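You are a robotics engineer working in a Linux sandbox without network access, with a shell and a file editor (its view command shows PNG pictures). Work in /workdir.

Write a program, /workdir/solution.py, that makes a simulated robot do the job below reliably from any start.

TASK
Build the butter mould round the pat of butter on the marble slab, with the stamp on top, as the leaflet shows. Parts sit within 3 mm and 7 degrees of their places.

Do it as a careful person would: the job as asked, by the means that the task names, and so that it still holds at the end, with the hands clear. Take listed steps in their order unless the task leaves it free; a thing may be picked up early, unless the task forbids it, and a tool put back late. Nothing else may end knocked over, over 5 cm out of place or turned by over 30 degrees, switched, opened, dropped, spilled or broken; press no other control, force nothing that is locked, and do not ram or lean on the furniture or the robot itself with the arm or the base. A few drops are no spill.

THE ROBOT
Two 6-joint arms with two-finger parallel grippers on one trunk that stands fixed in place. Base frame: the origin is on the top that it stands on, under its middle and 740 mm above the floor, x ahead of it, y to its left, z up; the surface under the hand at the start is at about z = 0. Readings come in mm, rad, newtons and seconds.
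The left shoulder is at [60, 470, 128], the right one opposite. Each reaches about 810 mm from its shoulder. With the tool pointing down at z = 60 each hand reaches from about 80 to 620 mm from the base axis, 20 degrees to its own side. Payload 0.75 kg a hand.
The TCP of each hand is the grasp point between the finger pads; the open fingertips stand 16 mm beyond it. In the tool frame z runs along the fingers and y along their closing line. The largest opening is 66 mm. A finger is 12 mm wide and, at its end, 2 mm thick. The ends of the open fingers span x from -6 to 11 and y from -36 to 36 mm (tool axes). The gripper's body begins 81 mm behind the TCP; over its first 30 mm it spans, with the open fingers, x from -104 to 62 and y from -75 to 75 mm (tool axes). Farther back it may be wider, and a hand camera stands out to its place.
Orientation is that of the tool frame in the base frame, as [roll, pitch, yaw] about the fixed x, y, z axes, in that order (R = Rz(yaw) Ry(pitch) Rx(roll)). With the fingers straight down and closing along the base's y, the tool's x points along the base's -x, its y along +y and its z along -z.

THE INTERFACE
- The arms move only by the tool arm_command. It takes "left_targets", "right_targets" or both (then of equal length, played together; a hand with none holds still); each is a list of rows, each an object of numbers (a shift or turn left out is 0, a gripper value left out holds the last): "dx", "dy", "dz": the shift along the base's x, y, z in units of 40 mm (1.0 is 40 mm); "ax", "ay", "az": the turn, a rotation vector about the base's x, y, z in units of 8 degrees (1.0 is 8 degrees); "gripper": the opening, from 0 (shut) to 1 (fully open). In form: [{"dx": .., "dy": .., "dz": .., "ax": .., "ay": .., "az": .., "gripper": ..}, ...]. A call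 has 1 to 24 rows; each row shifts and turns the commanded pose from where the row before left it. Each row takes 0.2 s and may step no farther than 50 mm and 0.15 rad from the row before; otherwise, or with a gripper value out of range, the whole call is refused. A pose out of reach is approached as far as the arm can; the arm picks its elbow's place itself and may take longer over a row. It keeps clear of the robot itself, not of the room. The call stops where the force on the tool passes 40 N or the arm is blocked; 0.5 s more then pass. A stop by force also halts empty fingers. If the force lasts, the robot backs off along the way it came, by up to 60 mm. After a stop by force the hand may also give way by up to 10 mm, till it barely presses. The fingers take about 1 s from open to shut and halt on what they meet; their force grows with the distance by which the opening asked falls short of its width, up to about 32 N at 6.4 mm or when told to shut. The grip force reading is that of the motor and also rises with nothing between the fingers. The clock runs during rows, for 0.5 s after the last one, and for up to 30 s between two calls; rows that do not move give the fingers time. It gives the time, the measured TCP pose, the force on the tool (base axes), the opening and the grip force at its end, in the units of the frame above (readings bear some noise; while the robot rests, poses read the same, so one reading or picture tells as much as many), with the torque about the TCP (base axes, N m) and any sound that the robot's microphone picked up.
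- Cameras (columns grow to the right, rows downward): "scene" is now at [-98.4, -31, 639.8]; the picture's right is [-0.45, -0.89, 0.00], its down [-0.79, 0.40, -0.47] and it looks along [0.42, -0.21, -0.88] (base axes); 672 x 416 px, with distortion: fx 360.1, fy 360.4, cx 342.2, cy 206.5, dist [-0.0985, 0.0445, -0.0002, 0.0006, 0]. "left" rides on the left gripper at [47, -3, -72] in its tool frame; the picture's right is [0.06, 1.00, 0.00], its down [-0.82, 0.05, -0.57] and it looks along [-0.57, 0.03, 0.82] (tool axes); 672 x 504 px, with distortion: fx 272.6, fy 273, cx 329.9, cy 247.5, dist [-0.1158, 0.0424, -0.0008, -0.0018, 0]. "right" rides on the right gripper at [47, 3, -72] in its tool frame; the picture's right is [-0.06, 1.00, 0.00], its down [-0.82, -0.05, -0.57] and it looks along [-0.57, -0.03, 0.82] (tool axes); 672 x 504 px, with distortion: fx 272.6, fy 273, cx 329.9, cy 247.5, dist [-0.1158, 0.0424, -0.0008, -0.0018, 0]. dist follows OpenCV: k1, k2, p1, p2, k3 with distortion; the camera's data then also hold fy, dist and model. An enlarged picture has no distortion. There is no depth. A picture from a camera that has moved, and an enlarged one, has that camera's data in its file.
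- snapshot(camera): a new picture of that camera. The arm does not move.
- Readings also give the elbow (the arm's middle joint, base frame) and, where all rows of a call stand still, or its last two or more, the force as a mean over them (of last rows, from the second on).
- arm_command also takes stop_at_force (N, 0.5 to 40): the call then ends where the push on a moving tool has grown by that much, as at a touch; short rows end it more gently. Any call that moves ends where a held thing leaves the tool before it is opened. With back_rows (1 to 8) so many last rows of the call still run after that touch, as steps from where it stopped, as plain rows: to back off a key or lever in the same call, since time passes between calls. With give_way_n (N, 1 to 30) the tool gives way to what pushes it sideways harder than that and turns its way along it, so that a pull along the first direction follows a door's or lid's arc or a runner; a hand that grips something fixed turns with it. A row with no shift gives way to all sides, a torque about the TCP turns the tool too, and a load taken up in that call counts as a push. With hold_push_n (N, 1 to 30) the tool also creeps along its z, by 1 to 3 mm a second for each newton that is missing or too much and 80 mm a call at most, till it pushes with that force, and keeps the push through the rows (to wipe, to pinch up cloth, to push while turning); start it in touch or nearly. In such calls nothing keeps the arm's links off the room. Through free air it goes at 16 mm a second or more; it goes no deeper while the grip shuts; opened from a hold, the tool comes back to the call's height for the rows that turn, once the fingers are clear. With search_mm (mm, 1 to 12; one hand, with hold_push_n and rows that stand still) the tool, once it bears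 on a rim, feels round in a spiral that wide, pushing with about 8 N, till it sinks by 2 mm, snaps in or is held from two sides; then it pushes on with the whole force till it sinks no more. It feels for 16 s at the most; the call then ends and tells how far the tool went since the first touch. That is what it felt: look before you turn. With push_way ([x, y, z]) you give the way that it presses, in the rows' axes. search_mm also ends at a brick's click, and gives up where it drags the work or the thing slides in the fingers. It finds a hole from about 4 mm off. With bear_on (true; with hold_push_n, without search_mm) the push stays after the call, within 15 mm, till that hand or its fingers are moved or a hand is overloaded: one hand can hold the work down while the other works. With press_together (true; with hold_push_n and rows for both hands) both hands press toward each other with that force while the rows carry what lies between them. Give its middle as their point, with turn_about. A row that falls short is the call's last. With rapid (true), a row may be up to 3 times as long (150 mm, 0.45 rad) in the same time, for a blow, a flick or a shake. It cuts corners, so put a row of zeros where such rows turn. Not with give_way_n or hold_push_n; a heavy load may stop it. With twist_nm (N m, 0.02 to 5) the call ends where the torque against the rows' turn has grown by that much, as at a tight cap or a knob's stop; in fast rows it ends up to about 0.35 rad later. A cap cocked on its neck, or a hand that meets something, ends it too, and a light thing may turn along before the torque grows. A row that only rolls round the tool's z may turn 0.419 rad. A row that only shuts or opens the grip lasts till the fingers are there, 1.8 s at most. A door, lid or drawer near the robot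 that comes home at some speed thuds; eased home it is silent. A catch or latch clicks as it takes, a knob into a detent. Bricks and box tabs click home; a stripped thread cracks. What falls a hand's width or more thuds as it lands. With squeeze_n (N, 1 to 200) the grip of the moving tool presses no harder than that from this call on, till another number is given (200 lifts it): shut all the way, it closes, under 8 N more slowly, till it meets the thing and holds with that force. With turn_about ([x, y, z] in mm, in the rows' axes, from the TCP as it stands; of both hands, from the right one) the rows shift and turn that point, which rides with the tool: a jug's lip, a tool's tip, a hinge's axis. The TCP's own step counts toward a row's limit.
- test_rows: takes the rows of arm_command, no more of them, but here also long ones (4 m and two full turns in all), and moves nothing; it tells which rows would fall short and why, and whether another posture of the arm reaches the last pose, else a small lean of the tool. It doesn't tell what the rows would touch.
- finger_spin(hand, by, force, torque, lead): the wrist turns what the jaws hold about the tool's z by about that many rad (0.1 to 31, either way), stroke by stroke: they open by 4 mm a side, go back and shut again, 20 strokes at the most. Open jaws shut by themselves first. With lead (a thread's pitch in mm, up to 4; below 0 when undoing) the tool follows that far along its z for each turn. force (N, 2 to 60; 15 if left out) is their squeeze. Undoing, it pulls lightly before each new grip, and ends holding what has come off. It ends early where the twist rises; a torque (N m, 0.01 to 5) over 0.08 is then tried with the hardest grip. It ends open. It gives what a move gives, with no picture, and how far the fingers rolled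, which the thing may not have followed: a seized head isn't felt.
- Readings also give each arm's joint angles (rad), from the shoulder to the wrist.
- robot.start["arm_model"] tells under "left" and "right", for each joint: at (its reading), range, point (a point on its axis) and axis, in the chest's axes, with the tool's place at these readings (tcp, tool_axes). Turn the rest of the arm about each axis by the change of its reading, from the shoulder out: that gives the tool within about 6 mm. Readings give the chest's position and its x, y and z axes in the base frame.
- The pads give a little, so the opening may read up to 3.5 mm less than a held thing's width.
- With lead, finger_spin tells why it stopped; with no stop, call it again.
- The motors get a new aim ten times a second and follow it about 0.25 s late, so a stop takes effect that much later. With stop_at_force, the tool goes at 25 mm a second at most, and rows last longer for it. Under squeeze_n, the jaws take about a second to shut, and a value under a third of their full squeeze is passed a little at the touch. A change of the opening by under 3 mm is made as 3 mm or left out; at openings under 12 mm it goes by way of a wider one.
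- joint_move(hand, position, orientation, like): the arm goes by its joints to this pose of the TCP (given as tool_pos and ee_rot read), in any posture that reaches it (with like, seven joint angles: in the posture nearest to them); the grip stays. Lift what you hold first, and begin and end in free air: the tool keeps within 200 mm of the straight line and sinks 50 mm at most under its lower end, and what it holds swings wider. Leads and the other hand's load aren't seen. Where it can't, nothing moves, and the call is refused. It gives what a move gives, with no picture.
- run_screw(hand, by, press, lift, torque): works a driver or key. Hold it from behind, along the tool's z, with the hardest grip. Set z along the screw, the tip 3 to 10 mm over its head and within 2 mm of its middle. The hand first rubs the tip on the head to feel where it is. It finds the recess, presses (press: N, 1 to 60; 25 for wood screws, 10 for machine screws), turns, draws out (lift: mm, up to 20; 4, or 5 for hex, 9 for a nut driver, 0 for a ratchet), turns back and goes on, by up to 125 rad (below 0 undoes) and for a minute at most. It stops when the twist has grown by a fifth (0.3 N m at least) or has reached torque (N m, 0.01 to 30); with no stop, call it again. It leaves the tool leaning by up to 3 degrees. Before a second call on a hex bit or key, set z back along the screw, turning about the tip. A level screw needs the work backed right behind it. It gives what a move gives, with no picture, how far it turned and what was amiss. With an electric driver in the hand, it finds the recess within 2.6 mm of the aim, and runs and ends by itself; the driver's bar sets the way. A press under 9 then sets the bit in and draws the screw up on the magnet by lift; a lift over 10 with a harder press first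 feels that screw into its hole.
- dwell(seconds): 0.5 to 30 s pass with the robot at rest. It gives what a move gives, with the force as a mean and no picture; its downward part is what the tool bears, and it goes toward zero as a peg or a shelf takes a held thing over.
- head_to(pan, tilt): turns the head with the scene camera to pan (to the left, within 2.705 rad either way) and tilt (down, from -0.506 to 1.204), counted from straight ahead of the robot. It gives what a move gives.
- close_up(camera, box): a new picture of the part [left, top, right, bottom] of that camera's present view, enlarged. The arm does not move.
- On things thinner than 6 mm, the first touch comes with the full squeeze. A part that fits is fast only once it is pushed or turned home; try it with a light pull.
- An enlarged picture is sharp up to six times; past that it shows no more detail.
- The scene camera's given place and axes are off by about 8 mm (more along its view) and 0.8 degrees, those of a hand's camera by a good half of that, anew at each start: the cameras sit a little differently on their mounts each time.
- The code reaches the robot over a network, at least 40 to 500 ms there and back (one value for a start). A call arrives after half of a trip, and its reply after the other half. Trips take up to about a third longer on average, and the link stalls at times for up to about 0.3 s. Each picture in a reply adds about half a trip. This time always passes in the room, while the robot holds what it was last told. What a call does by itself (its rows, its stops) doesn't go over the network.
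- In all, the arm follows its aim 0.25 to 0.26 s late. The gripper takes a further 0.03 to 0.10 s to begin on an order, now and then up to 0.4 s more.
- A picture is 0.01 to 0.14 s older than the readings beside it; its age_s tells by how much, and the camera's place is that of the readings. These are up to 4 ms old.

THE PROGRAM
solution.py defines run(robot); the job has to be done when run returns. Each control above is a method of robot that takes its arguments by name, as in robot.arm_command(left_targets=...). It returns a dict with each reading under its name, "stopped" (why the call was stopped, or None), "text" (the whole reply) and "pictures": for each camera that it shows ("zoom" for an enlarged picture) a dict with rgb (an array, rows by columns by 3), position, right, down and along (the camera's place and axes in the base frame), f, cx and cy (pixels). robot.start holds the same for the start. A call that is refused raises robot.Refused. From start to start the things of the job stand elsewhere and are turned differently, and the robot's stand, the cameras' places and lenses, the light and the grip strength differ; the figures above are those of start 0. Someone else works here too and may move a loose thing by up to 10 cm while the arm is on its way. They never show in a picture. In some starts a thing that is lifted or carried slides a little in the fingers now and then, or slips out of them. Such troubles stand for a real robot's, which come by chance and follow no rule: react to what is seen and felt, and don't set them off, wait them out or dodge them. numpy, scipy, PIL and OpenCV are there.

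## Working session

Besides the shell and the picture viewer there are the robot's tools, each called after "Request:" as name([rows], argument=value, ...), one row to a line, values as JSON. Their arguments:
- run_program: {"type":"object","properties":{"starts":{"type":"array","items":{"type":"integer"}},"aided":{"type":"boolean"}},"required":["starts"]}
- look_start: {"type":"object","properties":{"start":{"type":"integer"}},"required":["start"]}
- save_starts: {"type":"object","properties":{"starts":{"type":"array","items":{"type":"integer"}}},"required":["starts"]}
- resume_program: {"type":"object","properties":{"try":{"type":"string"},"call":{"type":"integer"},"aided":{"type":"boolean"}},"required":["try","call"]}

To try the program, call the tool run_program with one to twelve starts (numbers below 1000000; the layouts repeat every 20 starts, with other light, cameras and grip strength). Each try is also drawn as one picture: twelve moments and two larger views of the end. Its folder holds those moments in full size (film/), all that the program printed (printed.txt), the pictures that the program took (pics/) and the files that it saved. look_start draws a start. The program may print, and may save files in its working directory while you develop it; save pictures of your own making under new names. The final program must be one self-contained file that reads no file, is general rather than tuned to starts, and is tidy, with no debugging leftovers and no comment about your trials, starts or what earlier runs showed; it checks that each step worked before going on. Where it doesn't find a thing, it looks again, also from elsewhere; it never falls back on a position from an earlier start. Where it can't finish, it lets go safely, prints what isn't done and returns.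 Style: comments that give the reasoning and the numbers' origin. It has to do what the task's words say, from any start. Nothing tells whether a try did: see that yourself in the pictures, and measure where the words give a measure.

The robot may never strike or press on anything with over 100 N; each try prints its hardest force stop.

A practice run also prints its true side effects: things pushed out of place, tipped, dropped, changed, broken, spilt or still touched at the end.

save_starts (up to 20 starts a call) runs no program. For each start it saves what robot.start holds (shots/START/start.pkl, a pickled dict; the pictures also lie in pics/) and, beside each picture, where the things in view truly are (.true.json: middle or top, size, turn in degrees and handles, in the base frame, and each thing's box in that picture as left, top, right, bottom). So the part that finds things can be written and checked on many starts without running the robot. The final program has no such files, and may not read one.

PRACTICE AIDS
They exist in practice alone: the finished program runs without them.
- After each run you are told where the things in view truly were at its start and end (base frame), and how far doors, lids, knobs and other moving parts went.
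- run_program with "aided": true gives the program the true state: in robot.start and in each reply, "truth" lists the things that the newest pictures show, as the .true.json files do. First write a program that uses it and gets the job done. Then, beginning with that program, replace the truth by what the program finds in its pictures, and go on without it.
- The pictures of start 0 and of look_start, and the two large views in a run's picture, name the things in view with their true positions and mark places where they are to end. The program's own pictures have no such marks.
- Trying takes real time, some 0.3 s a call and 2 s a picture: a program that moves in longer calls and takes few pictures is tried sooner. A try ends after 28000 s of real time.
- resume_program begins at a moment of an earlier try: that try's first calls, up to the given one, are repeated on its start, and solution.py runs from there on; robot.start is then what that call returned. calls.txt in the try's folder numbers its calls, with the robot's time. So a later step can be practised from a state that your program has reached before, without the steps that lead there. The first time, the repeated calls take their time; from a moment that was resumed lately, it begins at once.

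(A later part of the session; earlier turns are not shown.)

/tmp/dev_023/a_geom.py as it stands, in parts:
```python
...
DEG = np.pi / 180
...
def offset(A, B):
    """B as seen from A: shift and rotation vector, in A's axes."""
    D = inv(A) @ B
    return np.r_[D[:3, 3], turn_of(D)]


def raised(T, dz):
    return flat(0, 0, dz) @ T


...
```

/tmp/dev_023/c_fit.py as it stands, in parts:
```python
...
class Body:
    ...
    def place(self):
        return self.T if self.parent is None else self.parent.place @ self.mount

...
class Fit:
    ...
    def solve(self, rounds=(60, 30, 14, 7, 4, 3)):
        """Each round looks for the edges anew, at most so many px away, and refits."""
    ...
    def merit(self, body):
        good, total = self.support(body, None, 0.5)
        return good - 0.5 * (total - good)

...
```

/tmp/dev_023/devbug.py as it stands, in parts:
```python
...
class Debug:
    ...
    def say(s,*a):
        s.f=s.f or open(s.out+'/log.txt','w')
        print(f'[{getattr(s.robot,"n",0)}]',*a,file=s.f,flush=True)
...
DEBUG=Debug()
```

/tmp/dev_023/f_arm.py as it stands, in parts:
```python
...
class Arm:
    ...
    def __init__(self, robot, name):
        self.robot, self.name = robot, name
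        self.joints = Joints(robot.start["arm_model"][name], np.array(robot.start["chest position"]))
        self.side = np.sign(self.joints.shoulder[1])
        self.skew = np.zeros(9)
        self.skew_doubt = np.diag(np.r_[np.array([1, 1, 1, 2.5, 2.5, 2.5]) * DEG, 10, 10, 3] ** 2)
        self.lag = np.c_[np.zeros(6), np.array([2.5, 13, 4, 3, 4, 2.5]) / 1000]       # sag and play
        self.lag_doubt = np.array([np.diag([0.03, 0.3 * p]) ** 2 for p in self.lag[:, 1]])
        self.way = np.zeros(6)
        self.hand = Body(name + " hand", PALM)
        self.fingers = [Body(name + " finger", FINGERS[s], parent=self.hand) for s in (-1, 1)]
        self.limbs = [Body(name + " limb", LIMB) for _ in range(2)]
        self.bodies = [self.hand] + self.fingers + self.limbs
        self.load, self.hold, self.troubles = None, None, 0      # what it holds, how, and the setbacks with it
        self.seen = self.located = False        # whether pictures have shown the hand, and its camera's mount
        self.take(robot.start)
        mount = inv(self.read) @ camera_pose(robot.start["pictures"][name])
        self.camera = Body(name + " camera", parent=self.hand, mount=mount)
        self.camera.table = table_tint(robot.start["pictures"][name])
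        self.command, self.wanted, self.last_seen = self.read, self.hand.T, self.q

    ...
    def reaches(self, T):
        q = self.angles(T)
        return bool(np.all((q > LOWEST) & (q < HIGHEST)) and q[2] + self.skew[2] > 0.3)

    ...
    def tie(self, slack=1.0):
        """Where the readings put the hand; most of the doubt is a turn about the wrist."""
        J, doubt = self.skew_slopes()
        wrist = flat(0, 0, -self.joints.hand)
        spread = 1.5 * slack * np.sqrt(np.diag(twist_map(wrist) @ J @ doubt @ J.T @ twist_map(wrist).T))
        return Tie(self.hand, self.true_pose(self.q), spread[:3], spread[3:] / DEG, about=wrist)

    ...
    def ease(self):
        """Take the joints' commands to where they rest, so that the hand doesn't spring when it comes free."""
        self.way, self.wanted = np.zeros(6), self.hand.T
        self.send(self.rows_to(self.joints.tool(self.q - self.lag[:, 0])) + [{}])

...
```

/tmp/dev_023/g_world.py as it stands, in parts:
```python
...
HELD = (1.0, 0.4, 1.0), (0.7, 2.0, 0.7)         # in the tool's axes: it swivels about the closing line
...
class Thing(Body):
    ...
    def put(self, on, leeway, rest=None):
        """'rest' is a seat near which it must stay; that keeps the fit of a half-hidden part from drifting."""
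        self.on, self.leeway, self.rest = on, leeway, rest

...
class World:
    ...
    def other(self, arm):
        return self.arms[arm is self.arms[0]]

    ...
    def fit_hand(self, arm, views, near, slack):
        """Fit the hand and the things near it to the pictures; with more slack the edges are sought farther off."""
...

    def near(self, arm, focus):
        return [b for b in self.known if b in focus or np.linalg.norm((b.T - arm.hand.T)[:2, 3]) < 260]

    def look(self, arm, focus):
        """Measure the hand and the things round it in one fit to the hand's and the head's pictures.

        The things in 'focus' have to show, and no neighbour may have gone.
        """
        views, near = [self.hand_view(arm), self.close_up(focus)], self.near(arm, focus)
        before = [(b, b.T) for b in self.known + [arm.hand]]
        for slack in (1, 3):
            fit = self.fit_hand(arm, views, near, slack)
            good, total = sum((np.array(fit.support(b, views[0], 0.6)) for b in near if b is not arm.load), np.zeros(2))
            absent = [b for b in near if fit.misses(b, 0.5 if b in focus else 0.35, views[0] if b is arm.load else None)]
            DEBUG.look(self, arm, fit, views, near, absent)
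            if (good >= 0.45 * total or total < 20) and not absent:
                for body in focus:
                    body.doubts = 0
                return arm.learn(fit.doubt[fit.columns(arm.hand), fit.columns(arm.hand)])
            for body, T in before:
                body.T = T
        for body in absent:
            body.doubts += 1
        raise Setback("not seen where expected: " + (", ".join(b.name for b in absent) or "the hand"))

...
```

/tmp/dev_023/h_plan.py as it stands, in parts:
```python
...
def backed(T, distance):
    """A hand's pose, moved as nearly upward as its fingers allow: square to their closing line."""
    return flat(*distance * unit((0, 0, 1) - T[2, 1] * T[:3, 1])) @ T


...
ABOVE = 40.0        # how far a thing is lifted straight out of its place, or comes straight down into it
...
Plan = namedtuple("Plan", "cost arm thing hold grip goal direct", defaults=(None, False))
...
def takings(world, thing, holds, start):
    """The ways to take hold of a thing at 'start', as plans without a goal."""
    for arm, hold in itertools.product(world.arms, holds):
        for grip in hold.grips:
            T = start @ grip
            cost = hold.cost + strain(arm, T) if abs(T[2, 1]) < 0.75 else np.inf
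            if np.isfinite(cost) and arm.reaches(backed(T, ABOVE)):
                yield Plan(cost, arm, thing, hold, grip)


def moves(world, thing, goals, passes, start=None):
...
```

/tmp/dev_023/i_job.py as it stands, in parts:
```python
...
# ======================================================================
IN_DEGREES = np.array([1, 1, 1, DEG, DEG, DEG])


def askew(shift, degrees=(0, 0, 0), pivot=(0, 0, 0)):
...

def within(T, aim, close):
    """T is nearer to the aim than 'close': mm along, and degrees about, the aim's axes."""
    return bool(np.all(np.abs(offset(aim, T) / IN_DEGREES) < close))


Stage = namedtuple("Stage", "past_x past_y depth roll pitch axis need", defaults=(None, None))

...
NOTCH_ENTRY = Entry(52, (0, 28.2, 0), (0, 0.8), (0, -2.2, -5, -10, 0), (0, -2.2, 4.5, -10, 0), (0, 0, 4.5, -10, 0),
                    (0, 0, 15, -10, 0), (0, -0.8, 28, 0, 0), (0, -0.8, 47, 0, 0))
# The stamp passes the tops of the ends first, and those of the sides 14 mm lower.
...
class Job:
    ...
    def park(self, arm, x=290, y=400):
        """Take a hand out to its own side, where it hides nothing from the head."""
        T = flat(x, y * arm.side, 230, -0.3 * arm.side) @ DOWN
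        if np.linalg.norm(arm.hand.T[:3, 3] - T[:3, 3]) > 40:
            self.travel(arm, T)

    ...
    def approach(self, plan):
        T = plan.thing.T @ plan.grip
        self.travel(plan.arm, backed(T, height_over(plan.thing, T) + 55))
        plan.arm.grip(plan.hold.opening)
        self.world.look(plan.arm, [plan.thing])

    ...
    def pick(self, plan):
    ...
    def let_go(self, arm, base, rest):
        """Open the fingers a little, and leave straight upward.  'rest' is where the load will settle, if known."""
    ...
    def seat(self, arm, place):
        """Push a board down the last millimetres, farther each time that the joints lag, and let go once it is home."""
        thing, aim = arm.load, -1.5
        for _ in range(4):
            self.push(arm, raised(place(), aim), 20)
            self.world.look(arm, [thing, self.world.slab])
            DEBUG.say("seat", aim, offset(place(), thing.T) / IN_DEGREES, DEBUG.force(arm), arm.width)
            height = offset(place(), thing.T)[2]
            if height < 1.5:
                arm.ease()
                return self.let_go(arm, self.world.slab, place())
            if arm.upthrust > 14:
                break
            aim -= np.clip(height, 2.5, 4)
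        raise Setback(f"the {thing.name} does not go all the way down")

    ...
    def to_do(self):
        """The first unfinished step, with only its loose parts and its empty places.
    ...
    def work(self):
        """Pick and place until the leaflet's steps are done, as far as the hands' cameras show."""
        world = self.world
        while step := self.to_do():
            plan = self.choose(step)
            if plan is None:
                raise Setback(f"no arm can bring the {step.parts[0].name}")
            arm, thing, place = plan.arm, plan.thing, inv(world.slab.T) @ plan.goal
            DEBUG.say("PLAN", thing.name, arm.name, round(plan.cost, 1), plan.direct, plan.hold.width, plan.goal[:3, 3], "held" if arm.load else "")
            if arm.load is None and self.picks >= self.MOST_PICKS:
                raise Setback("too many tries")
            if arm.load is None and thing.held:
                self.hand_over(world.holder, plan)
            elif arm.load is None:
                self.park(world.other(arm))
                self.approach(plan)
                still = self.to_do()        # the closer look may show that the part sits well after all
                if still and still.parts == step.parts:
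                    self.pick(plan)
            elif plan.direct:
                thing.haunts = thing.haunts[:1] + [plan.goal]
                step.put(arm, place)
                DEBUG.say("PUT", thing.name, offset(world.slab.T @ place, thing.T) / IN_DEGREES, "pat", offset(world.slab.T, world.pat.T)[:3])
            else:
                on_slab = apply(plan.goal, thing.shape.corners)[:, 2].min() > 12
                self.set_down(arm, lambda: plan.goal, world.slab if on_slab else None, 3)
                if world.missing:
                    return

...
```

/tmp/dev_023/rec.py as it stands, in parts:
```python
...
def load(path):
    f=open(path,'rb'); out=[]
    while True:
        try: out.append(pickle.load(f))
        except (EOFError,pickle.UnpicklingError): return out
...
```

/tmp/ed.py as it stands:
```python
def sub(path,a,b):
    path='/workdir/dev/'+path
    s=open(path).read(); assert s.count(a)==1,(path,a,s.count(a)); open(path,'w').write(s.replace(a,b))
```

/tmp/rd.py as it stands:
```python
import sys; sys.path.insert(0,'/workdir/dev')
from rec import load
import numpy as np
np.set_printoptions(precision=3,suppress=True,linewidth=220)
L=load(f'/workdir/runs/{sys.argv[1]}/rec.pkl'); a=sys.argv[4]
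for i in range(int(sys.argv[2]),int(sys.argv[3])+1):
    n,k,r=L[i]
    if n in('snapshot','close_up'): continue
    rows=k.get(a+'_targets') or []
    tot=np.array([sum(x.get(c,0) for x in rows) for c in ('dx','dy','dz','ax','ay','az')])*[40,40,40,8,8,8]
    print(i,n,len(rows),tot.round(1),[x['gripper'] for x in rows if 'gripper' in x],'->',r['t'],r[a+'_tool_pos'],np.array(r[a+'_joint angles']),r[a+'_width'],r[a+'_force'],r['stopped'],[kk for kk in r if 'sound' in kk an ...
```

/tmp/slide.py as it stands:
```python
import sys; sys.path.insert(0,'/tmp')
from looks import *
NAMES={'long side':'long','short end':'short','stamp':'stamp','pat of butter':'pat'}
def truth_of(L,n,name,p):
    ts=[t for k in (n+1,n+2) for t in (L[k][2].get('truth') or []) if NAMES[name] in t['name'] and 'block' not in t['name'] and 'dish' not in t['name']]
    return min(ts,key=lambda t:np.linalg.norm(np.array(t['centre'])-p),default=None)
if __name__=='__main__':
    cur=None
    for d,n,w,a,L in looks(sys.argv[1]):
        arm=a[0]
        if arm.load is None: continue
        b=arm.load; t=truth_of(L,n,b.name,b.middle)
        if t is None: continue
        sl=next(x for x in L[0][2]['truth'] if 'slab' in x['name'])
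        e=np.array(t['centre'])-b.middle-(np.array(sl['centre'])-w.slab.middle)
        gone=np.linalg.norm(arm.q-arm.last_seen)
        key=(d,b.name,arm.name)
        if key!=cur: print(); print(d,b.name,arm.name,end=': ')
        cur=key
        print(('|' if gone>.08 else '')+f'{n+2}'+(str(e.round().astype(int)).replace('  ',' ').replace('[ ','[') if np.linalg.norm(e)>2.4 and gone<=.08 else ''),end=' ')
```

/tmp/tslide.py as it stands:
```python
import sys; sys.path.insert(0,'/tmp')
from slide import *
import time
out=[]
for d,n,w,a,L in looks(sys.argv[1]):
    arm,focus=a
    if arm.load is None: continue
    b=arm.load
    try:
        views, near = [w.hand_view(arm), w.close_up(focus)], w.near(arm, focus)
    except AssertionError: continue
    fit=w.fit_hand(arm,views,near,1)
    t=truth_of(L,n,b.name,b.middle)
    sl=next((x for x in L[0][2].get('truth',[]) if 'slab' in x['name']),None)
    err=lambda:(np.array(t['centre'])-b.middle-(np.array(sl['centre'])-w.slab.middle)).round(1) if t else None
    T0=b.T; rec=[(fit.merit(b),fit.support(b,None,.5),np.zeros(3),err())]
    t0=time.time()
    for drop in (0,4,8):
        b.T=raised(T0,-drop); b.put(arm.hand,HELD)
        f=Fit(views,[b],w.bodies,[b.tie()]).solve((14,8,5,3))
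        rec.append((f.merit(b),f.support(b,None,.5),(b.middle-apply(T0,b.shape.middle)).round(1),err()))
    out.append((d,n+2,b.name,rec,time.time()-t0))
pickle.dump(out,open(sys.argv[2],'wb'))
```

```bash
cd /workdir && python3 - <<'E'
import cv2,glob,numpy as np
fs=[sorted(glob.glob(f'runs/023_start41/dbg_{n}_*'))[0] for n in (355,364,368,372)]
a=[cv2.imread(f)[40:420,200:620] for f in fs]
b=[cv2.imread(f)[20:400,790:1210] for f in fs]
cv2.imwrite('/tmp/v.jpg',np.vstack([np.hstack(a),np.hstack(b)]))
E
python3 /tmp/rd.py 023_start41 346 373 left | cut -c1-200; awk -F'[][]' '$2>=345 && $2<=372' runs/023_start45/log.txt | cut -c1-230 | grep -v guess
```

```text
347 arm_command 9 [20.6 -1.  -6.2 -4.  10.1  0.7] [] -> 466.0 [236.1, -54.3, 149.4] [ 1.255  0.794  0.     0.6   -0.021  1.737 -1.845] 7.0 [0.1, -3.4, 0.4] None []
348 arm_command 5 [-1.6  2.9 21.7 -1.4 -0.4 -0.5] [] -> 467.7 [234.6, -53.3, 164.4] [ 1.253  0.791  0.     0.553 -0.016  1.777 -1.854] 7.0 [0.2, 0.4, -3.2] None []
349 arm_command 5 [  1.    1.3 -10.4   0.8  -0.2  -0.1] [] -> 469.3 [235.0, -52.2, 153.5] [ 1.253  0.778  0.     0.614 -0.017  1.737 -1.854] 7.0 [3.4, -12.1, 2.3] None []
350 arm_command 3 [ -1.5  -3.4 -11.3   1.2   0.3  -0.3] [] -> 470.5 [235.7, -53.6, 155.4] [ 1.253  0.791  0.     0.585 -0.019  1.752 -1.859] 7.0 [-2.7, 9.7, -3.4] None []
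353 arm_command 5 [ 0.9  2.5  3.6 -1.5  0.2  0.2] [] -> 473.1 [234.9, -52.9, 145.6] [ 1.253  0.773  0.     0.648 -0.014  1.707 -1.861] 7.0 [0.3, -1.3, -2.0] None []
356 arm_command 3 [  3.7  -1.2 -13.    1.6  -0.2   0.9] [] -> 475.1 [237.7, -52.5, 145.6] [ 1.251  0.773  0.     0.649 -0.023  1.703 -1.847] 7.0 [1.6, -2.8, 2.5] None []
359 arm_command 5 [ -1.6   0.5 -12.2   0.1   0.5   0.4] [] -> 477.7 [236.8, -52.3, 127.4] [ 1.251  0.775  0.     0.707 -0.017  1.658 -1.843] 7.0 [1.2, -1.2, -0.5] None []
360 arm_command 5 [ 1.6 -1.   8.5 -0.5 -0.5  0.1] [] -> 479.3 [238.8, -53.2, 140.3] [ 1.25   0.775  0.     0.663 -0.023  1.688 -1.838] 7.0 [-0.9, 1.9, 0.1] None []
361 arm_command 4 [-4.8  0.6 10.4 -1.3 -0.1 -0.4] [] -> 480.7 [235.8, -52.8, 138.6] [ 1.253  0.768  0.     0.684 -0.017  1.677 -1.84 ] 7.0 [3.7, -10.7, 1.6] None []
362 arm_command 4 [  4.2   0.6 -18.    1.8   0.2   0.3] [] -> 482.1 [235.9, -52.9, 135.2] [ 1.253  0.766  0.     0.696 -0.017  1.665 -1.841] 7.0 [-0.1, 2.7, -0.4] None []
365 arm_command 2 [ 0.9 -0.7  2.7 -0.2 -0.1 -0.5] [] -> 484.0 [236.1, -52.9, 135.6] [ 1.251  0.766  0.     0.695 -0.017  1.667 -1.841] 7.0 [-3.3, 8.9, -2.5] None []
366 arm_command 2 [ 0.5 -0.1  0.  -0.  -0.  -0.1] [] -> 485.0 [237.9, -52.8, 137.3] [ 1.25   0.768  0.     0.688 -0.017  1.672 -1.855] 7.0 [-3.0, 8.8, -2.3] None []
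369 arm_command 9 [-17.7   1.4  -4.3  -1.4 -10.2  -0.4] [] -> 488.3 [224.0, -51.3, 123.2] [ 1.335  0.668  0.     0.925 -0.188  1.485 -1.768] 7.0 [1.5, -2.9, -1.6] None []
370 arm_command 4 [ -0.1  -2.6 -18.1   1.9   0.3   0.8] [] -> 489.7 [224.1, -52.1, 116.2] [ 1.337  0.686  0.     0.92  -0.195  1.485 -1.751] 7.0 [-1.8, 7.4, -0.2] None []
373 arm_command 6 [  1.3   1.4 -19.6  -0.3   0.8   1. ] [] -> 492.8 [225.5, -52.2, 101.0] [ 1.332  0.686  0.     0.97  -0.19   1.428 -1.738] 7.0 [1.8, -6.2, 11.6] None []
[347]   look left surprise [-0.14 -0.37 -0.06  0.08 -0.01 -0.02] slab:106/111,114/116 block:10/10,0/0 side:4/4,17/20 side:50/54,45/46 end:20/22,0/1 end:23/23,19/21 butter:23/25,7/9 stamp:0/0,2/2 
[347] seat -1.5 [ 0.66  0.78  1.76 -0.02  0.16  0.37] [ 0.3 -0.4 12.2] 7.0
[350]   look left surprise [ 0.04 -0.04 -0.07  0.05 -0.03  0.02] slab:113/114,113/114 block:10/10,0/0 side:7/10,15/19 side:48/54,45/46 end:15/22,0/1 end:24/24,19/23 butter:24/24,2/4 stamp:0/0,2/2 
[350] seat -4.0 [ 1.69  1.12  1.69 -0.04 -0.85  0.22] [ 0.1  2.  16.9] 7.0
[350] SETBACK the short end does not go all the way down
[352] route 0 0 0.12 5.6 [19, 40]
[355]   look left surprise [ 6.67 -0.92  0.35  0.67 -0.33 -0.53] slab:11/12,0/0 side:27/27,0/0 end:28/33,3/50 butter:14/15,0/0 
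[355]       TRUTH short mould end [278.0, 253.0, 202.0] yaw 72.0 tilt 1
[355]   look left surprise [ 2.13 -2.53 -2.13  0.32 -0.5   0.85] slab:13/15,0/0 side:27/27,0/0 end:26/31,5/48 butter:14/15,0/0 
[355]   look left surprise [ 1.19  0.35 -2.4   0.36  0.09  0.02] slab:15/17,0/0 side:27/28,0/0 end:22/27,6/52 butter:13/14,0/0 
[355]   look left surprise [-0.56 -0.24  0.09  0.68 -0.1   0.44] slab:8/9,0/0 side:27/28,0/0 end:27/27,53/53 butter:14/14,0/0 
[355]   look left surprise [-0.57 -0.22  0.1   0.68 -0.11  0.44] slab:8/9,0/0 side:27/28,0/0 end:27/27,53/53 butter:14/14,0/0 
[355]   look left surprise [-0.56 -0.23  0.09  0.68 -0.12  0.44] slab:8/9,0/0 side:27/28,0/0 end:27/27,53/53 butter:14/14,0/0 
[355]   look left surprise [-0.54 -0.23  0.07  0.68 -0.13  0.43] slab:8/9,0/0 side:27/28,0/0 end:27/27,53/53 butter:14/14,0/0 
[355]   look left surprise [-0.53 -0.23  0.07  0.67 -0.14  0.43] slab:8/9,0/0 side:27/28,0/0 end:27/27,53/53 butter:14/14,0/0 
[355]   look left surprise [-0.51 -0.26  0.04  0.66 -0.14  0.43] slab:8/9,0/0 side:27/27,0/0 end:28/28,53/53 butter:14/14,0/0 
[355]   look left surprise [-0.51 -0.25  0.04  0.66 -0.15  0.43] slab:8/9,0/0 side:27/28,0/0 end:28/28,53/53 butter:14/14,0/0 
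[355]   look left surprise [-0.49 -0.25  0.03  0.65 -0.17  0.42] slab:8/9,0/0 side:27/28,0/0 end:29/29,53/53 butter:14/14,0/0 
[355]   look left surprise [-0.83 -4.86 -2.96  0.2  -0.35  0.95] slab:8/9,0/0 side:27/27,0/0 end:23/50,6/58 butter:13/14,0/0 
[355]   look left surprise [-0.44 -2.68  1.33  0.84 -0.18  0.72] slab:8/9,0/0 side:27/28,0/0 end:22/54,8/54 butter:13/14,0/0 
[355] inspect [-0.47  0.1   1.53 -0.03 -0.04  0.36]
[355] route 0 0 0.12 12.0 [40, 40]
[358] fit slab(143, 147) long side(59, 59) long side(52, 54) short end(19, 22) pat of butter(34, 34)
[358]       TRUTH short mould end [292.0, 395.0, 203.0] yaw 72.0 tilt 0
[359] fit long block(109, 132)
[359]       TRUTH short mould end [163.0, 17.0, 57.0] yaw 94.0 tilt 0
[360] fit small block(76, 142)
[361] fit stamp(137, 142)
[361] PLAN short end left 0.1 True 8 [150.99 113.37  24.18] held
[361] route 0 0 0.12 6.6 [40, 33]
[365]   look left surprise [ 0.34 -0.17 -0.45  0.38 -0.42  0.  ] slab:76/76,99/103 block:20/20,0/0 side:31/33,30/36 side:29/29,39/39 end:18/18,0/0 end:13/13,16/17 butter:15/23,18/30 stamp:50/54,7/7 
[365]       TRUTH short mould end [151.0, 106.0, 136.0] yaw -86.0 tilt 3
[365] stage (0, -2.2, -5, -10, 0)
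[366]     move [-1.08 -1.27  1.29  0.19  0.24  0.22] 1.0
[367]     move [-0.9   0.37  1.1   0.08  0.19 -0.17] 0.7
[369]   look left surprise [-0.09 -0.61  0.26  0.18  0.45 -0.14] slab:78/79,88/93 block:11/11,0/0 side:55/55,20/21 side:17/17,36/37 end:25/26,9/9 end:14/15,17/19 butter:15/21,12/12 stamp:17/17,5/5 
[369]       TRUTH short mould end [150.0, 107.0, 119.0] yaw -86.0 tilt 10
[369] steer [ 0.2  -0.32  1.02 -0.59 -0.16 -0.16]
[369] stage (0, -2.2, 4.5, -10, 0)
[370]     move [ 0.72  0.16 -0.97 -0.32 -0.18  0.01] 2.3
[372]   look left surprise [-0.44  0.18 -0.14  0.03 -0.13  0.2 ] slab:82/83,92/93 block:11/11,0/0 side:61/61,21/23 side:17/17,39/39 end:27/29,7/8 end:15/16,18/21 butter:14/23,7/11 stamp:17/17,3/3 
[372]       TRUTH short mould end [150.0, 107.0, 108.0] yaw -86.0 tilt 10
[372] steer [ 0.44  1.01 -0.91  0.02 -0.28  0.  ]
[372] stage (0, 0, 4.5, -10, 0)
```

View /tmp/v.jpg

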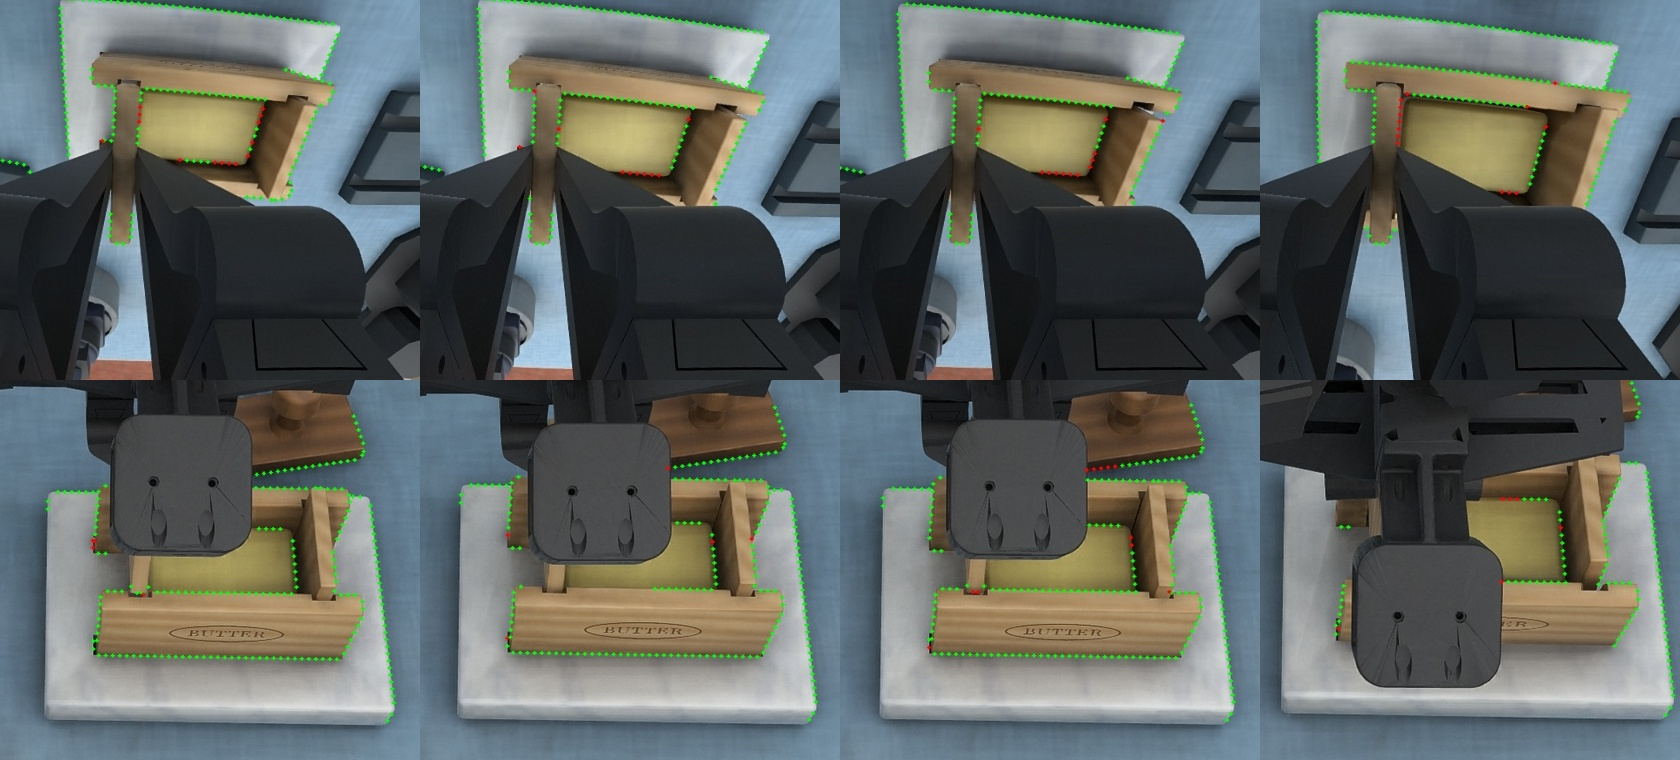

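```bash
cd /workdir && (OMP_NUM_THREADS=1 timeout 570 python3 /tmp/tslide.py '021_*' /tmp/sl_c.pkl & OMP_NUM_THREADS=1 timeout 570 python3 /tmp/tslide.py '020_start[169]*' /tmp/sl_d.pkl; wait); python3 - <<'E'
import pickle,sys,numpy as np,glob
R=[x for f in sorted(glob.glob('/tmp/sl_*.pkl')) for x in pickle.load(open(f,'rb'))]
print(len(R))
for d,n,name,rec,_ in R:
    best=max(rec[2:],key=lambda r:r[0])
    if best[0]>rec[0][0]+4.6 or (rec[0][3] is not None and rec[0][3][2]<-2.6): print(d,n,name,'|',*rec[0][:2],rec[0][3],'|',*best, 'gain',best[0]-rec[0][0])
E
grep -B12 -A3 "not seen where" runs/023_start45/log.txt | cut -c1-260
```

```text
756
023_start41 44 pat of butter | 50.5 (62, 85) [ 0.6 -0.6  0.6] | 61.0 (69, 85) [ 0.3  0.  -0.8] [ 0.3 -0.6  1.4] gain 10.5
023_start41 47 pat of butter | 48.0 (60, 84) [ 0.3 -0.1  0.9] | 58.5 (67, 84) [ 0.3  0.1 -0.9] [ 0.  -0.3  1.8] gain 10.5
023_start41 303 short end | 22.0 (24, 28) [-0.3  0.2 -5.3] | 25.5 (26, 27) [ 2.1  0.1 -3.1] [-2.4  0.  -2.3] gain 3.5
023_start41 307 short end | 22.0 (25, 31) [ 0.3 -0.6 -3.9] | 32.5 (33, 34) [-0.  -0.  -3.4] [ 0.3 -0.6 -0.5] gain 10.5
023_start41 312 short end | 20.5 (24, 31) [ 0.3 -0.5 -4.9] | 30.0 (31, 33) [-0.2  0.4 -5. ] [ 0.6 -0.8  0.1] gain 9.5
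023_start41 315 short end | 21.5 (23, 26) [-0.5 -1.1 -4.5] | 28.0 (28, 28) [-0.3  0.  -3.5] [-0.2 -1.1 -1.1] gain 6.5
023_start41 318 short end | 20.5 (24, 31) [-0.9 -0.6 -5. ] | 28.0 (29, 31) [-0.1 -0.1 -4.1] [-0.8 -0.5 -0.9] gain 7.5
023_start41 321 short end | 19.0 (23, 31) [-1.2 -0.8 -5.4] | 27.0 (28, 30) [ 0.1 -0.  -4.1] [-1.3 -0.8 -1.3] gain 8.0
023_start41 324 short end | 23.0 (24, 26) [-1.  -0.8 -3.8] | 24.5 (25, 26) [-0.6  0.1 -3.5] [-0.4 -0.9 -0.3] gain 1.5
023_start41 329 short end | 8.5 (14, 25) [ 0.  -0.5 -4.3] | 22.0 (22, 22) [-1.8  0.2 -6.5] [ 1.8 -0.7  2.2] gain 13.5
023_start42 168 long side | 90.0 (97, 111) [-0.4 -0.1  0. ] | 98.5 (101, 106) [-0.  -0.  -0.2] [-0.4 -0.   0.2] gain 8.5
023_start42 247 short end | 29.5 (34, 43) [-0.5 -1.3 -0.1] | 39.0 (40, 42) [-0.3 -0.7 -0.7] [-0.3 -0.6  0.6] gain 9.5
023_start42 326 stamp | 61.5 (65, 72) [ 0.5 -0.5  0.4] | 67.5 (69, 72) [-0.   0.2 -0.4] [ 0.5 -0.7  0.9] gain 6.0
023_start42 348 stamp | 21.5 (25, 32) [-0.   0.   1.4] | 27.5 (29, 32) [ 0.   0.5 -0.9] [-0.1 -0.5  2.2] gain 6.0
023_start43 242 short end | 20.0 (23, 29) [-0.5 -0.1 -1.3] | 25.5 (26, 27) [ 1.5  0.  -3. ] [-2.  -0.1  1.7] gain 5.5
023_start44 142 long side | 88.0 (95, 109) [-0.1 -0.1 -0.4] | 95.0 (100, 110) [ 0.2 -0.  -0.4] [-0.3 -0.   0. ] gain 7.0
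023_start44 163 long side | 87.0 (90, 96) [-0.2 -0.4  0.2] | 92.5 (94, 97) [ 0.1 -0.  -0.2] [-0.3 -0.3  0.4] gain 5.5
023_start44 254 short end | 13.5 (22, 39) [  0.4   0.8 -17.7] | 14.0 (22, 38) [ 0.6  0.7 -7.8] [-0.1  0.1 -9.8] gain 0.5
023_start45 108 long side | 81.0 (82, 84) [-0.6 -0.7  0.8] | 87.0 (87, 87) [ 0.2  0.9 -1.4] [-0.9 -1.6  2.2] gain 6.0
023_start45 112 long side | 108.0 (111, 117) [-0.3 -0.2  0.1] | 116.0 (117, 119) [ 0.1  0.1 -0.4] [-0.4 -0.3  0.5] gain 8.0
023_start45 468 stamp | 7.0 (18, 40) [-0.8  0.1  1.8] | 12.5 (22, 41) [ 0.1  0.2 -0.3] [-0.9 -0.1  2.1] gain 5.5
021_start15 33 pat of butter | 29.5 (55, 106) [-0.5  0.6  1.2] | 45.5 (66, 107) [-0.1  0.  -1.4] [-0.3  0.5  2.6] gain 16.0
021_start15 48 pat of butter | 46.0 (68, 112) [-0.8  0.2  1.4] | 57.0 (76, 114) [-0.4  0.1 -1.6] [-0.4  0.   3. ] gain 11.0
021_start15 51 pat of butter | 42.5 (65, 110) [-0.8  0.2  1.8] | 52.5 (71, 108) [-0.4  0.2 -1.3] [-0.4  0.   3.1] gain 10.0
021_start15 327 stamp | 25.5 (29, 36) [-0.9 -0.8  1.7] | 30.5 (33, 38) [-0.   0.1 -0.1] [-0.8 -0.9  1.8] gain 5.0
021_start3 78 long side | 126.0 (128, 132) [ 0.7 -0.4  0.5] | 131.5 (133, 136) [ 0.   0.  -0.2] [ 0.7 -0.4  0.7] gain 5.5
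021_start9 38 pat of butter | 52.5 (65, 90) [-0.2 -0.3  1. ] | 71.5 (78, 91) [-0.4 -0.1 -0.9] [ 0.2 -0.3  2. ] gain 19.0
021_start9 41 pat of butter | 51.5 (64, 89) [-0.5 -0.3  1.2] | 63.0 (72, 90) [-0.4 -0.1 -0.9] [-0.1 -0.2  2.1] gain 11.5
021_start9 44 pat of butter | 51.5 (64, 89) [-0.2 -0.5  1.2] | 60.0 (70, 90) [-0.4 -0.1 -0.9] [ 0.2 -0.4  2.1] gain 8.5
021_start9 299 stamp | 35.0 (44, 62) [0.9 0.1 1.4] | 40.0 (46, 58) [-0.8 -0.1 -0.1] [1.7 0.2 1.5] gain 5.0
020_start6 107 long side | 75.5 (80, 89) [-0.8  0.2  0.4] | 80.5 (83, 88) [ 0.4  1.  -1.7] [-1.2 -0.8  2.1] gain 5.0
020_start9 37 pat of butter | 52.0 (65, 91) [-0.1 -0.2  0.9] | 65.0 (73, 89) [-0.3 -0.1 -1. ] [ 0.2 -0.1  1.9] gain 13.0
020_start9 43 pat of butter | 51.5 (64, 89) [-0.8 -0.1  1.3] | 60.5 (70, 89) [-0.4 -0.1 -0.9] [-0.4 -0.   2.2] gain 9.0
020_start9 46 pat of butter | 50.0 (63, 89) [-0.5 -0.3  1.4] | 59.0 (69, 89) [-0.4 -0.2 -0.9] [-0.1 -0.2  2.3] gain 9.0
[123] PLAN long side right 3.3 False 62.0 [289.26  73.71 113.71] 
[123] route 0 100 0 1.1 [26, 40]
[127]   look right surprise [ 1.69  0.85 -1.54  0.08 -0.13  0.19] slab:31/37,53/53 block:18/39,11/32 side:73/78,114/114 butter:8/8,0/0 
[128]     move [-1.65  0.1  -0.81 -0.   -0.32 -0.05] 3.1
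[130]   look right surprise [-0.88 -0.32  0.29 -0.08  0.07 -0.02] slab:24/28,53/53 block:18/34,16/32 side:87/98,103/103 butter:6/7,0/0 
[130] steer [-2.59 -0.14 -0.52  0.04  0.04  0.07]
[131]     move [-1.32 -0.56  0.09  0.01 -0.   -0.06] 2.2
[133]   look right surprise [ 0.12 -0.27 -0.29 -0.06  0.06 -0.  ] slab:25/29,53/53 block:12/36,16/32 side:103/103,101/101 butter:8/8,0/0 
[133] steer [-1.23 -0.82 -0.13  0.01  0.06 -0.03]
[134]     move [0.09 0.02 0.59 0.02 0.07 0.01] 1.5
[136]   look right surprise [ 0.21  0.08  0.36 -0.06 -0.06 -0.05] slab:25/27,53/53 block:5/34,18/32 side:98/100,62/70 butter:7/7,0/0 ABSENT long block
[136]   look right surprise [ 0.22  0.02  0.43 -0.09 -0.07 -0.07] slab:25/27,53/53 block:5/34,18/32 side:98/100,62/70 butter:7/7,0/0 ABSENT long block
[136] SETBACK not seen where expected: long block
[138] route 0 0 0.12 12.0 [40, 40]
[141] fit slab(195, 195) long side(51, 52) pat of butter(43, 43)
[142] fit long block(108, 132)
```

```bash
cd /workdir && cat /tmp/ed.py && python3 - <<'E'
import sys; sys.path.insert(0,'/tmp')
from ed import sub
G='dev/g_world.py'; H='dev/h_plan.py'; J='dev/i_job.py'
sub(G,'''    def near(self, arm, focus):''','''    def has_slid(self, load, fit):
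        """Fit a load anew from lower down, and keep that if it is clearly better.

        A slide in the fingers may show on a few edge points only, which the first fit takes for strays.
        """
        seen, rest = load.T, load.rest
        for drop in (4, 8):
            load.T = raised(seen, -drop)
            again = Fit(fit.views, [load], self.bodies, [Tie(load, load.T, 1.0, 1.0)]).solve((14, 8, 5, 3))
            if again.merit(load) > fit.merit(load) + 5 and load.T[2, 3] < seen[2, 3] - 2.5:
                DEBUG.say("SLID", load.T[:3, 3] - seen[:3, 3])
                load.rest = None if rest is None else load.seat
                return True
        load.T = seen
        return False

    def near(self, arm, focus):''')
sub(G,'''            fit = self.fit_hand(arm, views, near, slack)
            good, total''','''            fit = self.fit_hand(arm, views, near, slack)
            if arm.load is not None and self.has_slid(arm.load, fit):
                fit = self.fit_hand(arm, views, near, slack)
            good, total''')
E
sed -n 1,70p dev/a_geom.py
```

```text
def sub(path,a,b):
    path='/workdir/dev/'+path
    s=open(path).read(); assert s.count(a)==1,(path,a,s.count(a)); open(path,'w').write(s.replace(a,b))
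import contextlib
import heapq
import itertools
from collections import namedtuple

import cv2
import numpy as np
from scipy.ndimage import gaussian_filter1d
from scipy.spatial import ConvexHull
from scipy.spatial.transform import Rotation

# ======================================================================
# Poses: 4 x 4 matrices, in mm and rad
# ======================================================================
DEG = np.pi / 180


def pose(shift=(0, 0, 0), turn=(0, 0, 0)):
    """A pose from a place and a rotation vector."""
    T = np.eye(4)
    T[:3, :3] = Rotation.from_rotvec(turn).as_matrix()
    T[:3, 3] = shift
    return T


def flat(x, y, z=0.0, yaw=0.0):
    return pose((x, y, z), (0, 0, yaw))


def inv(T):
    out = np.eye(4)
    out[:3, :3] = T[:3, :3].T
    out[:3, 3] = -T[:3, :3].T @ T[:3, 3]
    return out


def apply(T, points):
    return np.asarray(points, float) @ T[:3, :3].T + T[:3, 3]


def turn_of(T):
    return Rotation.from_matrix(T[:3, :3]).as_rotvec()


def yaw_of(T):
    return np.arctan2(T[1, 0], T[0, 0])


def offset(A, B):
    """B as seen from A: shift and rotation vector, in A's axes."""
    D = inv(A) @ B
    return np.r_[D[:3, 3], turn_of(D)]


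def raised(T, dz):
    return flat(0, 0, dz) @ T


def blend(A, B, s):
    """The pose a fraction s along the straight way from A to B."""
    d = offset(A, B)
    return A @ pose(d[:3] * s, d[3:] * s)


def unit(v):
    return v / np.maximum(np.linalg.norm(v, axis=-1, keepdims=True), 1e-9)


def wrap(angle):
    return (angle + np.pi) % (2 * np.pi) - np.piTraceback (most recent call last):
  File "<stdin>", line 4, in <module>
  File "/tmp/ed.py", line 3, in sub
    s=open(path).read(); assert s.count(a)==1,(path,a,s.count(a)); open(path,'w').write(s.replace(a,b))
      ~~~~^^^^^^
FileNotFoundError: [Errno 2] No such file or directory: '/workdir/dev/dev/g_world.py'
```

```bash
cd /workdir && python3 - <<'E'
import sys; sys.path.insert(0,'/tmp')
from ed import sub
G='g_world.py'; H='h_plan.py'; J='i_job.py'
sub(G,'''    def near(self, arm, focus):''','''    def has_slid(self, load, fit):
        """Fit a load anew from lower down, and keep that if it is clearly better.

        A slide in the fingers may show on a few edge points only, which the first fit takes for strays.
        """
        seen, leeway, rest = load.T, load.leeway, load.rest
        load.put(load.on, HELD)
        for drop in (4, 8):
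            load.T = raised(seen, -drop)
            again = Fit(fit.views, [load], self.bodies, [load.tie()]).solve((14, 8, 5, 3))
            if again.merit(load) > fit.merit(load) + 5 and load.T[2, 3] < seen[2, 3] - 2.5:
                DEBUG.say("SLID", load.T[:3, 3] - seen[:3, 3])
                load.put(load.on, leeway, None if rest is None else load.seat)
                return True
        load.T = seen
        load.put(load.on, leeway, rest)
        return False

    def near(self, arm, focus):''')
sub(G,'''            fit = self.fit_hand(arm, views, near, slack)
            good, total''','''            fit = self.fit_hand(arm, views, near, slack)
            if arm.load is not None and self.has_slid(arm.load, fit):
                fit = self.fit_hand(arm, views, near, slack)
            good, total''')
sub(J,'''IN_DEGREES = np.array([1, 1, 1, DEG, DEG, DEG])

''','')
sub(J,'''def within(T, aim, close):
    """T is nearer to the aim than 'close': mm along, and degrees about, the aim's axes."""
    return bool(np.all(np.abs(offset(aim, T) / IN_DEGREES) < close))


''','')
sub('a_geom.py','DEG = np.pi / 180\n','DEG = np.pi / 180\nIN_DEGREES = np.array([1, 1, 1, DEG, DEG, DEG])\n')
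sub('a_geom.py','def raised(T, dz):','''def within(T, aim, close):
    """T is nearer to the aim than 'close': mm along, and degrees about, the aim's axes."""
    return bool(np.all(np.abs(offset(aim, T) / IN_DEGREES) < close))


def raised(T, dz):''')
sub('f_arm.py','''        self.seen = self.located = False ''','''        self.failures = []      # the hand's poses at which a pick has come to nothing
        self.seen = self.located = False ''')
sub(H,'''    """The ways to take hold of a thing at 'start', as plans without a goal."""''','''    """The ways to take hold of a thing at 'start', as plans without a goal; none like one that has failed twice."""''')
sub(H,'''            if np.isfinite(cost) and arm.reaches(backed(T, ABOVE)):
                yield Plan(cost, arm, thing, hold, grip)''','''            if np.isfinite(cost) and arm.reaches(backed(T, ABOVE)):
                failed = sum(within(T, P, 20) for P in arm.failures)
                if failed < 2:
                    yield Plan(cost + 3 * failed, arm, thing, hold, grip)''')
sub(J,'''                self.park(world.other(arm))
                self.approach(plan)
                still = self.to_do()        # the closer look may show that the part sits well after all
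                if still and still.parts == step.parts:
                    self.pick(plan)
''','''                self.park(world.other(arm))
                arm.failures.append(thing.T @ plan.grip)        # until it has worked
                self.approach(plan)
                still = self.to_do()        # the closer look may show that the part sits well after all
                if still and still.parts == step.parts:
                    self.pick(plan)
                arm.failures.pop()
''')
sub(J,'''            if height < 1.5:
                arm.ease()
                return self.let_go(arm, self.world.slab, place())
            if arm.upthrust > 14:
                break
''','''            # Stopped just short, it has more likely slid in the fingers than jammed: a look without them will tell.
            if height < 1.5 or (height < 7 and arm.upthrust > 11):
                arm.ease()
                return self.let_go(arm, self.world.slab, place() if height < 2.5 else None)
            if arm.upthrust > 14:
                break
''')
sub(J,'(0, -0.8, 28, 0, 0), (0, -0.8, 47, 0, 0))','(0, -0.8, 28, 0, 0), (0, -0.8, 44, 0, 0))')
E
grep -h " seat " runs/02[13]*/log.txt | cut -c1-110
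```

```text
[93] seat -1.5 [ 0.18 -0.42  0.46  0.39  0.07 -0.03] [-1.4 -3.2  2.9] 9.9
[144] seat -1.5 [ 0.39 -0.51  1.23  0.26 -0.32 -0.08] [-1.6 -4.4 -1.5] 9.9
[203] seat -1.5 [-0.1  -0.7   0.28  0.36 -0.07 -0.08] [ 1.1 -1.8  2.3] 6.7
[286] seat -1.5 [ 0.15  1.18  0.25  0.47 -0.22  0.09] [0.1 0.3 6.5] 6.7
[88] seat -1.5 [-0.06 -0.11  0.46 -0.1  -0.39  0.26] [-2.2 -5.3 -0.8] 9.9
[132] seat -1.5 [ 0.39  0.75  1.24  0.66 -0.23 -0.03] [-1.4 -3.3  3.2] 9.9
[184] seat -1.5 [-0.05 -0.24  1.09 -0.39 -0.34 -0.03] [ 0.5 -0.5  6.6] 6.7
[240] seat -1.5 [-0.91  0.77 -0.14  0.98  0.85  0.15] [ 0.5 -0.1  8.2] 6.7
[120] seat -1.5 [-0.24  0.27  0.25  0.24 -0.11 -0.04] [-1.7 -7.1  2.6] 10.1
[183] seat -1.5 [-0.07  0.2   2.76  0.2  -0.52 -0.02] [-1.6 -6.2 -1.2] 9.8
[186] seat -4.264591980131222 [ 1.4   0.1   1.15  0.03 -0.57  0.06] [0.8 1.2 4.2] 9.8
[239] seat -1.5 [ 0.17 -1.04 -0.31 -0.22 -0.17  0.5 ] [ 0.6 -0.9  4.8] 6.6
[288] seat -1.5 [ 0.09  0.37  0.05 -0.36 -0.52 -0.17] [ 0.1 -3.2 10.3] 6.6
[90] seat -1.5 [ 1.44  0.72  0.18 -0.06  0.59  0.12] [-3.7 -5.7  1.7] 10.0
[153] seat -1.5 [ 1.77  0.22  2.72 -1.25 -0.58 -0.01] [ 0.  -0.5 -0.1] 10.1
[156] seat -4.2237930289572745 [ 1.95  0.19  1.34 -1.23 -0.47 -0.01] [2.4 3.7 2. ] 10.1
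[206] seat -1.5 [ 0.3  -0.93  0.53 -0.09  0.03  0.11] [0.3 0.2 1.3] 6.9
[259] seat -1.5 [-0.22 -1.6   0.82  0.19  0.05  0.39] [-0.6  0.1  2.2] 6.9
[124] seat -1.5 [ 0.03  0.54  0.27  0.08 -0.36 -0.12] [-2.7 -7.   1.9] 9.9
[229] seat -1.5 [ 0.11  0.3   0.21 -0.01 -0.49  0.3 ] [-1.3 -4.4  2.3] 9.9
[277] seat -1.5 [-0.2  -0.44  0.07  0.11 -0.02 -0.17] [ 0.2  1.1 10.2] 7.0
[143] seat -1.5 [ 0.14  0.65  0.24 -1.12  0.55  0.08] [ 2.3  1.4 10.3] 10.1
[198] seat -1.5 [ 2.36 -0.05  2.84 -1.06 -0.69 -0.07] [-0.1 -1.2  0. ] 10.1
[201] seat -4.34007790111472 [ 2.49 -0.08 -0.67 -1.05 -0.37 -0.04] [0.8 2.  2.8] 10.1
[254] seat -1.5 [ 0.23 -1.06 -0.16 -0.15 -0.07 -0.12] [ 1.6 -2.6  8. ] 6.8
[303] seat -1.5 [-0.31  0.2  -0.18 -0.17  0.01 -0.18] [-1.2 -1.9  6.4] 6.8
[153] seat -1.5 [-0.07  0.32  0.54 -0.75 -0.38  0.29] [-1.8  5.6  1.6] 10.0
[202] seat -1.5 [-1.6  -0.53  1.1  -0.38 -0.41  0.23] [ 2.8  8.  -0.6] 9.8
[254] seat -1.5 [-0.31 -0.33  1.26 -0.28 -0.05  0.06] [ 2.1 -3.6 11.7] 6.8
[306] seat -1.5 [-0.02 -0.41 -0.3  -0.1   0.33  0.17] [0.4 0.1 5.8] 6.8
[89] seat -1.5 [-0.34  0.35 -0.8   0.01  0.18  0.1 ] [-0.7  3.1  4. ] 10.2
[173] seat -1.5 [ 0.03 -0.18  2.42 -0.17  0.52 -0.39] [ 1.4  6.1 -0.4] 10.2
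[176] seat -4.0 [ 0.07 -0.08 -0.04 -0.3   0.15 -0.39] [1.7 6.9 0.3] 10.2
[234] seat -1.5 [ 0.32  1.18 -0.18  0.35  0.09 -0.26] [-0.1 -0.6  5.4] 7.0
[290] seat -1.5 [-0.15  0.91  5.1  -0.09 -0.22 -0.37] [-1.2  2.6 -1.7] 6.9
[293] seat -5.5 [ 0.84  0.    3.58 -0.25 -0.54 -0.21] [ 2.5 -3.9  1. ] 6.9
[296] seat -9.075413162779924 [ 1.01  0.09  2.9  -0.17 -0.63 -0.3 ] [ 1.2 -3.5  1.8] 6.9
[299] seat -11.97902304446498 [ 1.57 -2.96  0.3  -1.08 -0.92 -0.34] [ 1.2 -5.2  6.9] 6.9
[118] seat -1.5 [ 0.17 -0.09  0.54 -0.59  0.37  0.  ] [-1.3 -6.9 -0.9] 10.1
[246] seat -1.5 [-0.03 -0.07 -0.33 -0.06 -0.04 -0.07] [ 2.3 -5.7  0.7] 10.1
[300] seat -1.5 [ 0.16  0.83 -0.02  0.15  0.21 -0.12] [-0.8 -1.5  8.3] 7.0
[347] seat -1.5 [ 0.66  0.78  1.76 -0.02  0.16  0.37] [ 0.3 -0.4 12.2] 7.0
[350] seat -4.0 [ 1.69  1.12  1.69 -0.04 -0.85  0.22] [ 0.1  2.  16.9] 7.0
[387] seat -1.5 [ 0.23 -1.17  0.12 -0.37 -0.27  0.03] [-0.4  0.6  4.6] 7.0
[88] seat -1.5 [ 0.21  0.24  0.43  0.31  0.1  -0.22] [1.4 8.  2.4] 9.9
[164] seat -1.5 [-0.93 -0.38  0.15 -0.21 -0.25  0.25] [2.8 8.1 0.1] 9.9
[213] seat -1.5 [ 0.23 -0.83 -0.42 -0.05 -0.31  0.14] [ 0.5 -0.9  5.8] 6.7
[263] seat -1.5 [ 0.36 -0.87  0.2   0.02 -0.36  0.18] [-0.7 -3.8  7.6] 6.7
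```

```bash
cd /workdir && ls runs/022_start22 runs/022_start22/pics | head -30; ls runs/022_start22/pics | tail -12; tail -25 runs/022_start22/calls.txt | cut -c1-250; cat runs/022_start22/printed.txt; grep -h -A1 "PUT stamp" runs/02[13]*/log.txt | grep PUT;  cat /tmp/score.py
```

```text
runs/022_start22:
calls.txt
film
film.png
pics
printed.txt
solution.py

runs/022_start22/pics:
000_left.json
000_left.png
000_right.json
000_right.png
000_scene.json
000_scene.png
005_left.json
005_left.png
009_right.json
009_right.png
012_scene.json
012_scene.png
013_zoom.json
013_zoom.png
014_zoom.json
014_zoom.png
016_zoom.json
016_zoom.png
017_zoom.json
017_zoom.png
018_zoom.json
379_right.json
379_right.png
380_zoom.json
380_zoom.png
385_scene.json
385_scene.png
386_zoom.json
386_zoom.png
387_zoom.json
387_zoom.png
388_zoom.json
388_zoom.png
322 431.3 s arm_command
323 431.5 s snapshot
324 431.8 s close_up
325 433.8 s arm_command
326 434.0 s snapshot
327 434.3 s close_up
328 436.6 s arm_command
329 438.1 s arm_command
330 438.2 s snapshot
331 438.5 s close_up
332 441.1 s arm_command
333 441.3 s snapshot
334 441.6 s close_up
335 443.3 s arm_command
336 444.6 s arm_command
337 447.1 s arm_command
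338 447.3 s snapshot
339 447.6 s close_up
340 450.9 s dwell
341 452.8 s arm_command
342 457.0 s arm_command
343 457.2 s snapshot
344 457.5 s close_up
345 458.0 s close_up
346 458.3 s close_up
The mould is built.
[348] PUT stamp [-0.26  0.59 -0.8   0.43  1.51 -0.  ] pat [ 0.32  0.2  24.  ]
[325] PUT stamp [-0.4   1.04 -0.36  0.38 -0.21 -0.02] pat [-0.52 -0.2  24.  ]
[356] PUT stamp [ 0.06 -0.42 -0.58 -0.22  0.32 -0.  ] pat [-0.14  1.36 24.  ]
[331] PUT stamp [-1.24 -0.42 -0.09  0.1   1.47 -0.73] pat [ 0.55  0.67 24.  ]
[359] PUT stamp [-0.57 -0.37 -0.75  0.6   0.89  0.26] pat [-0.26 -0.96 24.  ]
[368] PUT stamp [-1.29  0.81 -0.58  0.7  -0.27 -0.  ] pat [ 0.4  -0.56 24.  ]
[356] PUT stamp [-0.36 -0.11 -0.71 -0.24  0.98  0.2 ] pat [ 0.35  0.25 24.  ]
[480] PUT stamp [ 0.    0.13 -0.36  0.65 -0.22 -0.11] pat [-0.44  0.1  24.  ]
[327] PUT stamp [-0.63 -0.69 -0.42 -0.68 -0.08  0.14] pat [ 0.27  0.14 24.  ]
"""last true pose of each part against its place; and the troubles in the log"""
import sys,re,glob; sys.path.insert(0,'/workdir/dev')
from a_geom import *
from rec import load
NOM={'butter':(0,0,42),'stamp':(0,0,88),'side+':(0,30.5,45),'side-':(0,-30.5,45),'end+':(45,0,57),'end-':(-45,0,57)}
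for d in sorted(glob.glob(f'/workdir/runs/{sys.argv[1]}_*')):
    L=load(d+'/rec.pkl'); S=None; last={}
    for i,(n,k,r) in enumerate(L):
        tr=r.get('truth') or []
        for t in tr:
            if 'slab' in t['name']: S=flat(*t['centre'][:2],0,t['yaw']*DEG); sy=t['yaw']
        for t in tr:
            if S is None or not any(w in t['name'] for w in ('mould','pat of','stamp')): continue
            p=apply(inv(S),t['centre'])
            if np.abs(p[:2]).max()>70: continue
            key=t['name'].split()[-1]+('' if 'butter' in t['name'] else '+-'[int(p[1 if 'side' in t['name'] else 0]<0)])
            last[key]=(np.linalg.norm(p-NOM[key]),abs((t['yaw']-sy+90)%180-90),t['tilt'])
    log=open(d+'/log.txt').read()
    print(d.split('/')[-1],len(L),' '.join(f'{k}:{last[k][0]:.1f}/{max(last[k][1:]):.0f}' if k in last else k+':-' for k in NOM),'again',log.count('AGAIN'),'absent',log.count('ABSENT'),'setb',log.count('SETBACK'))
```

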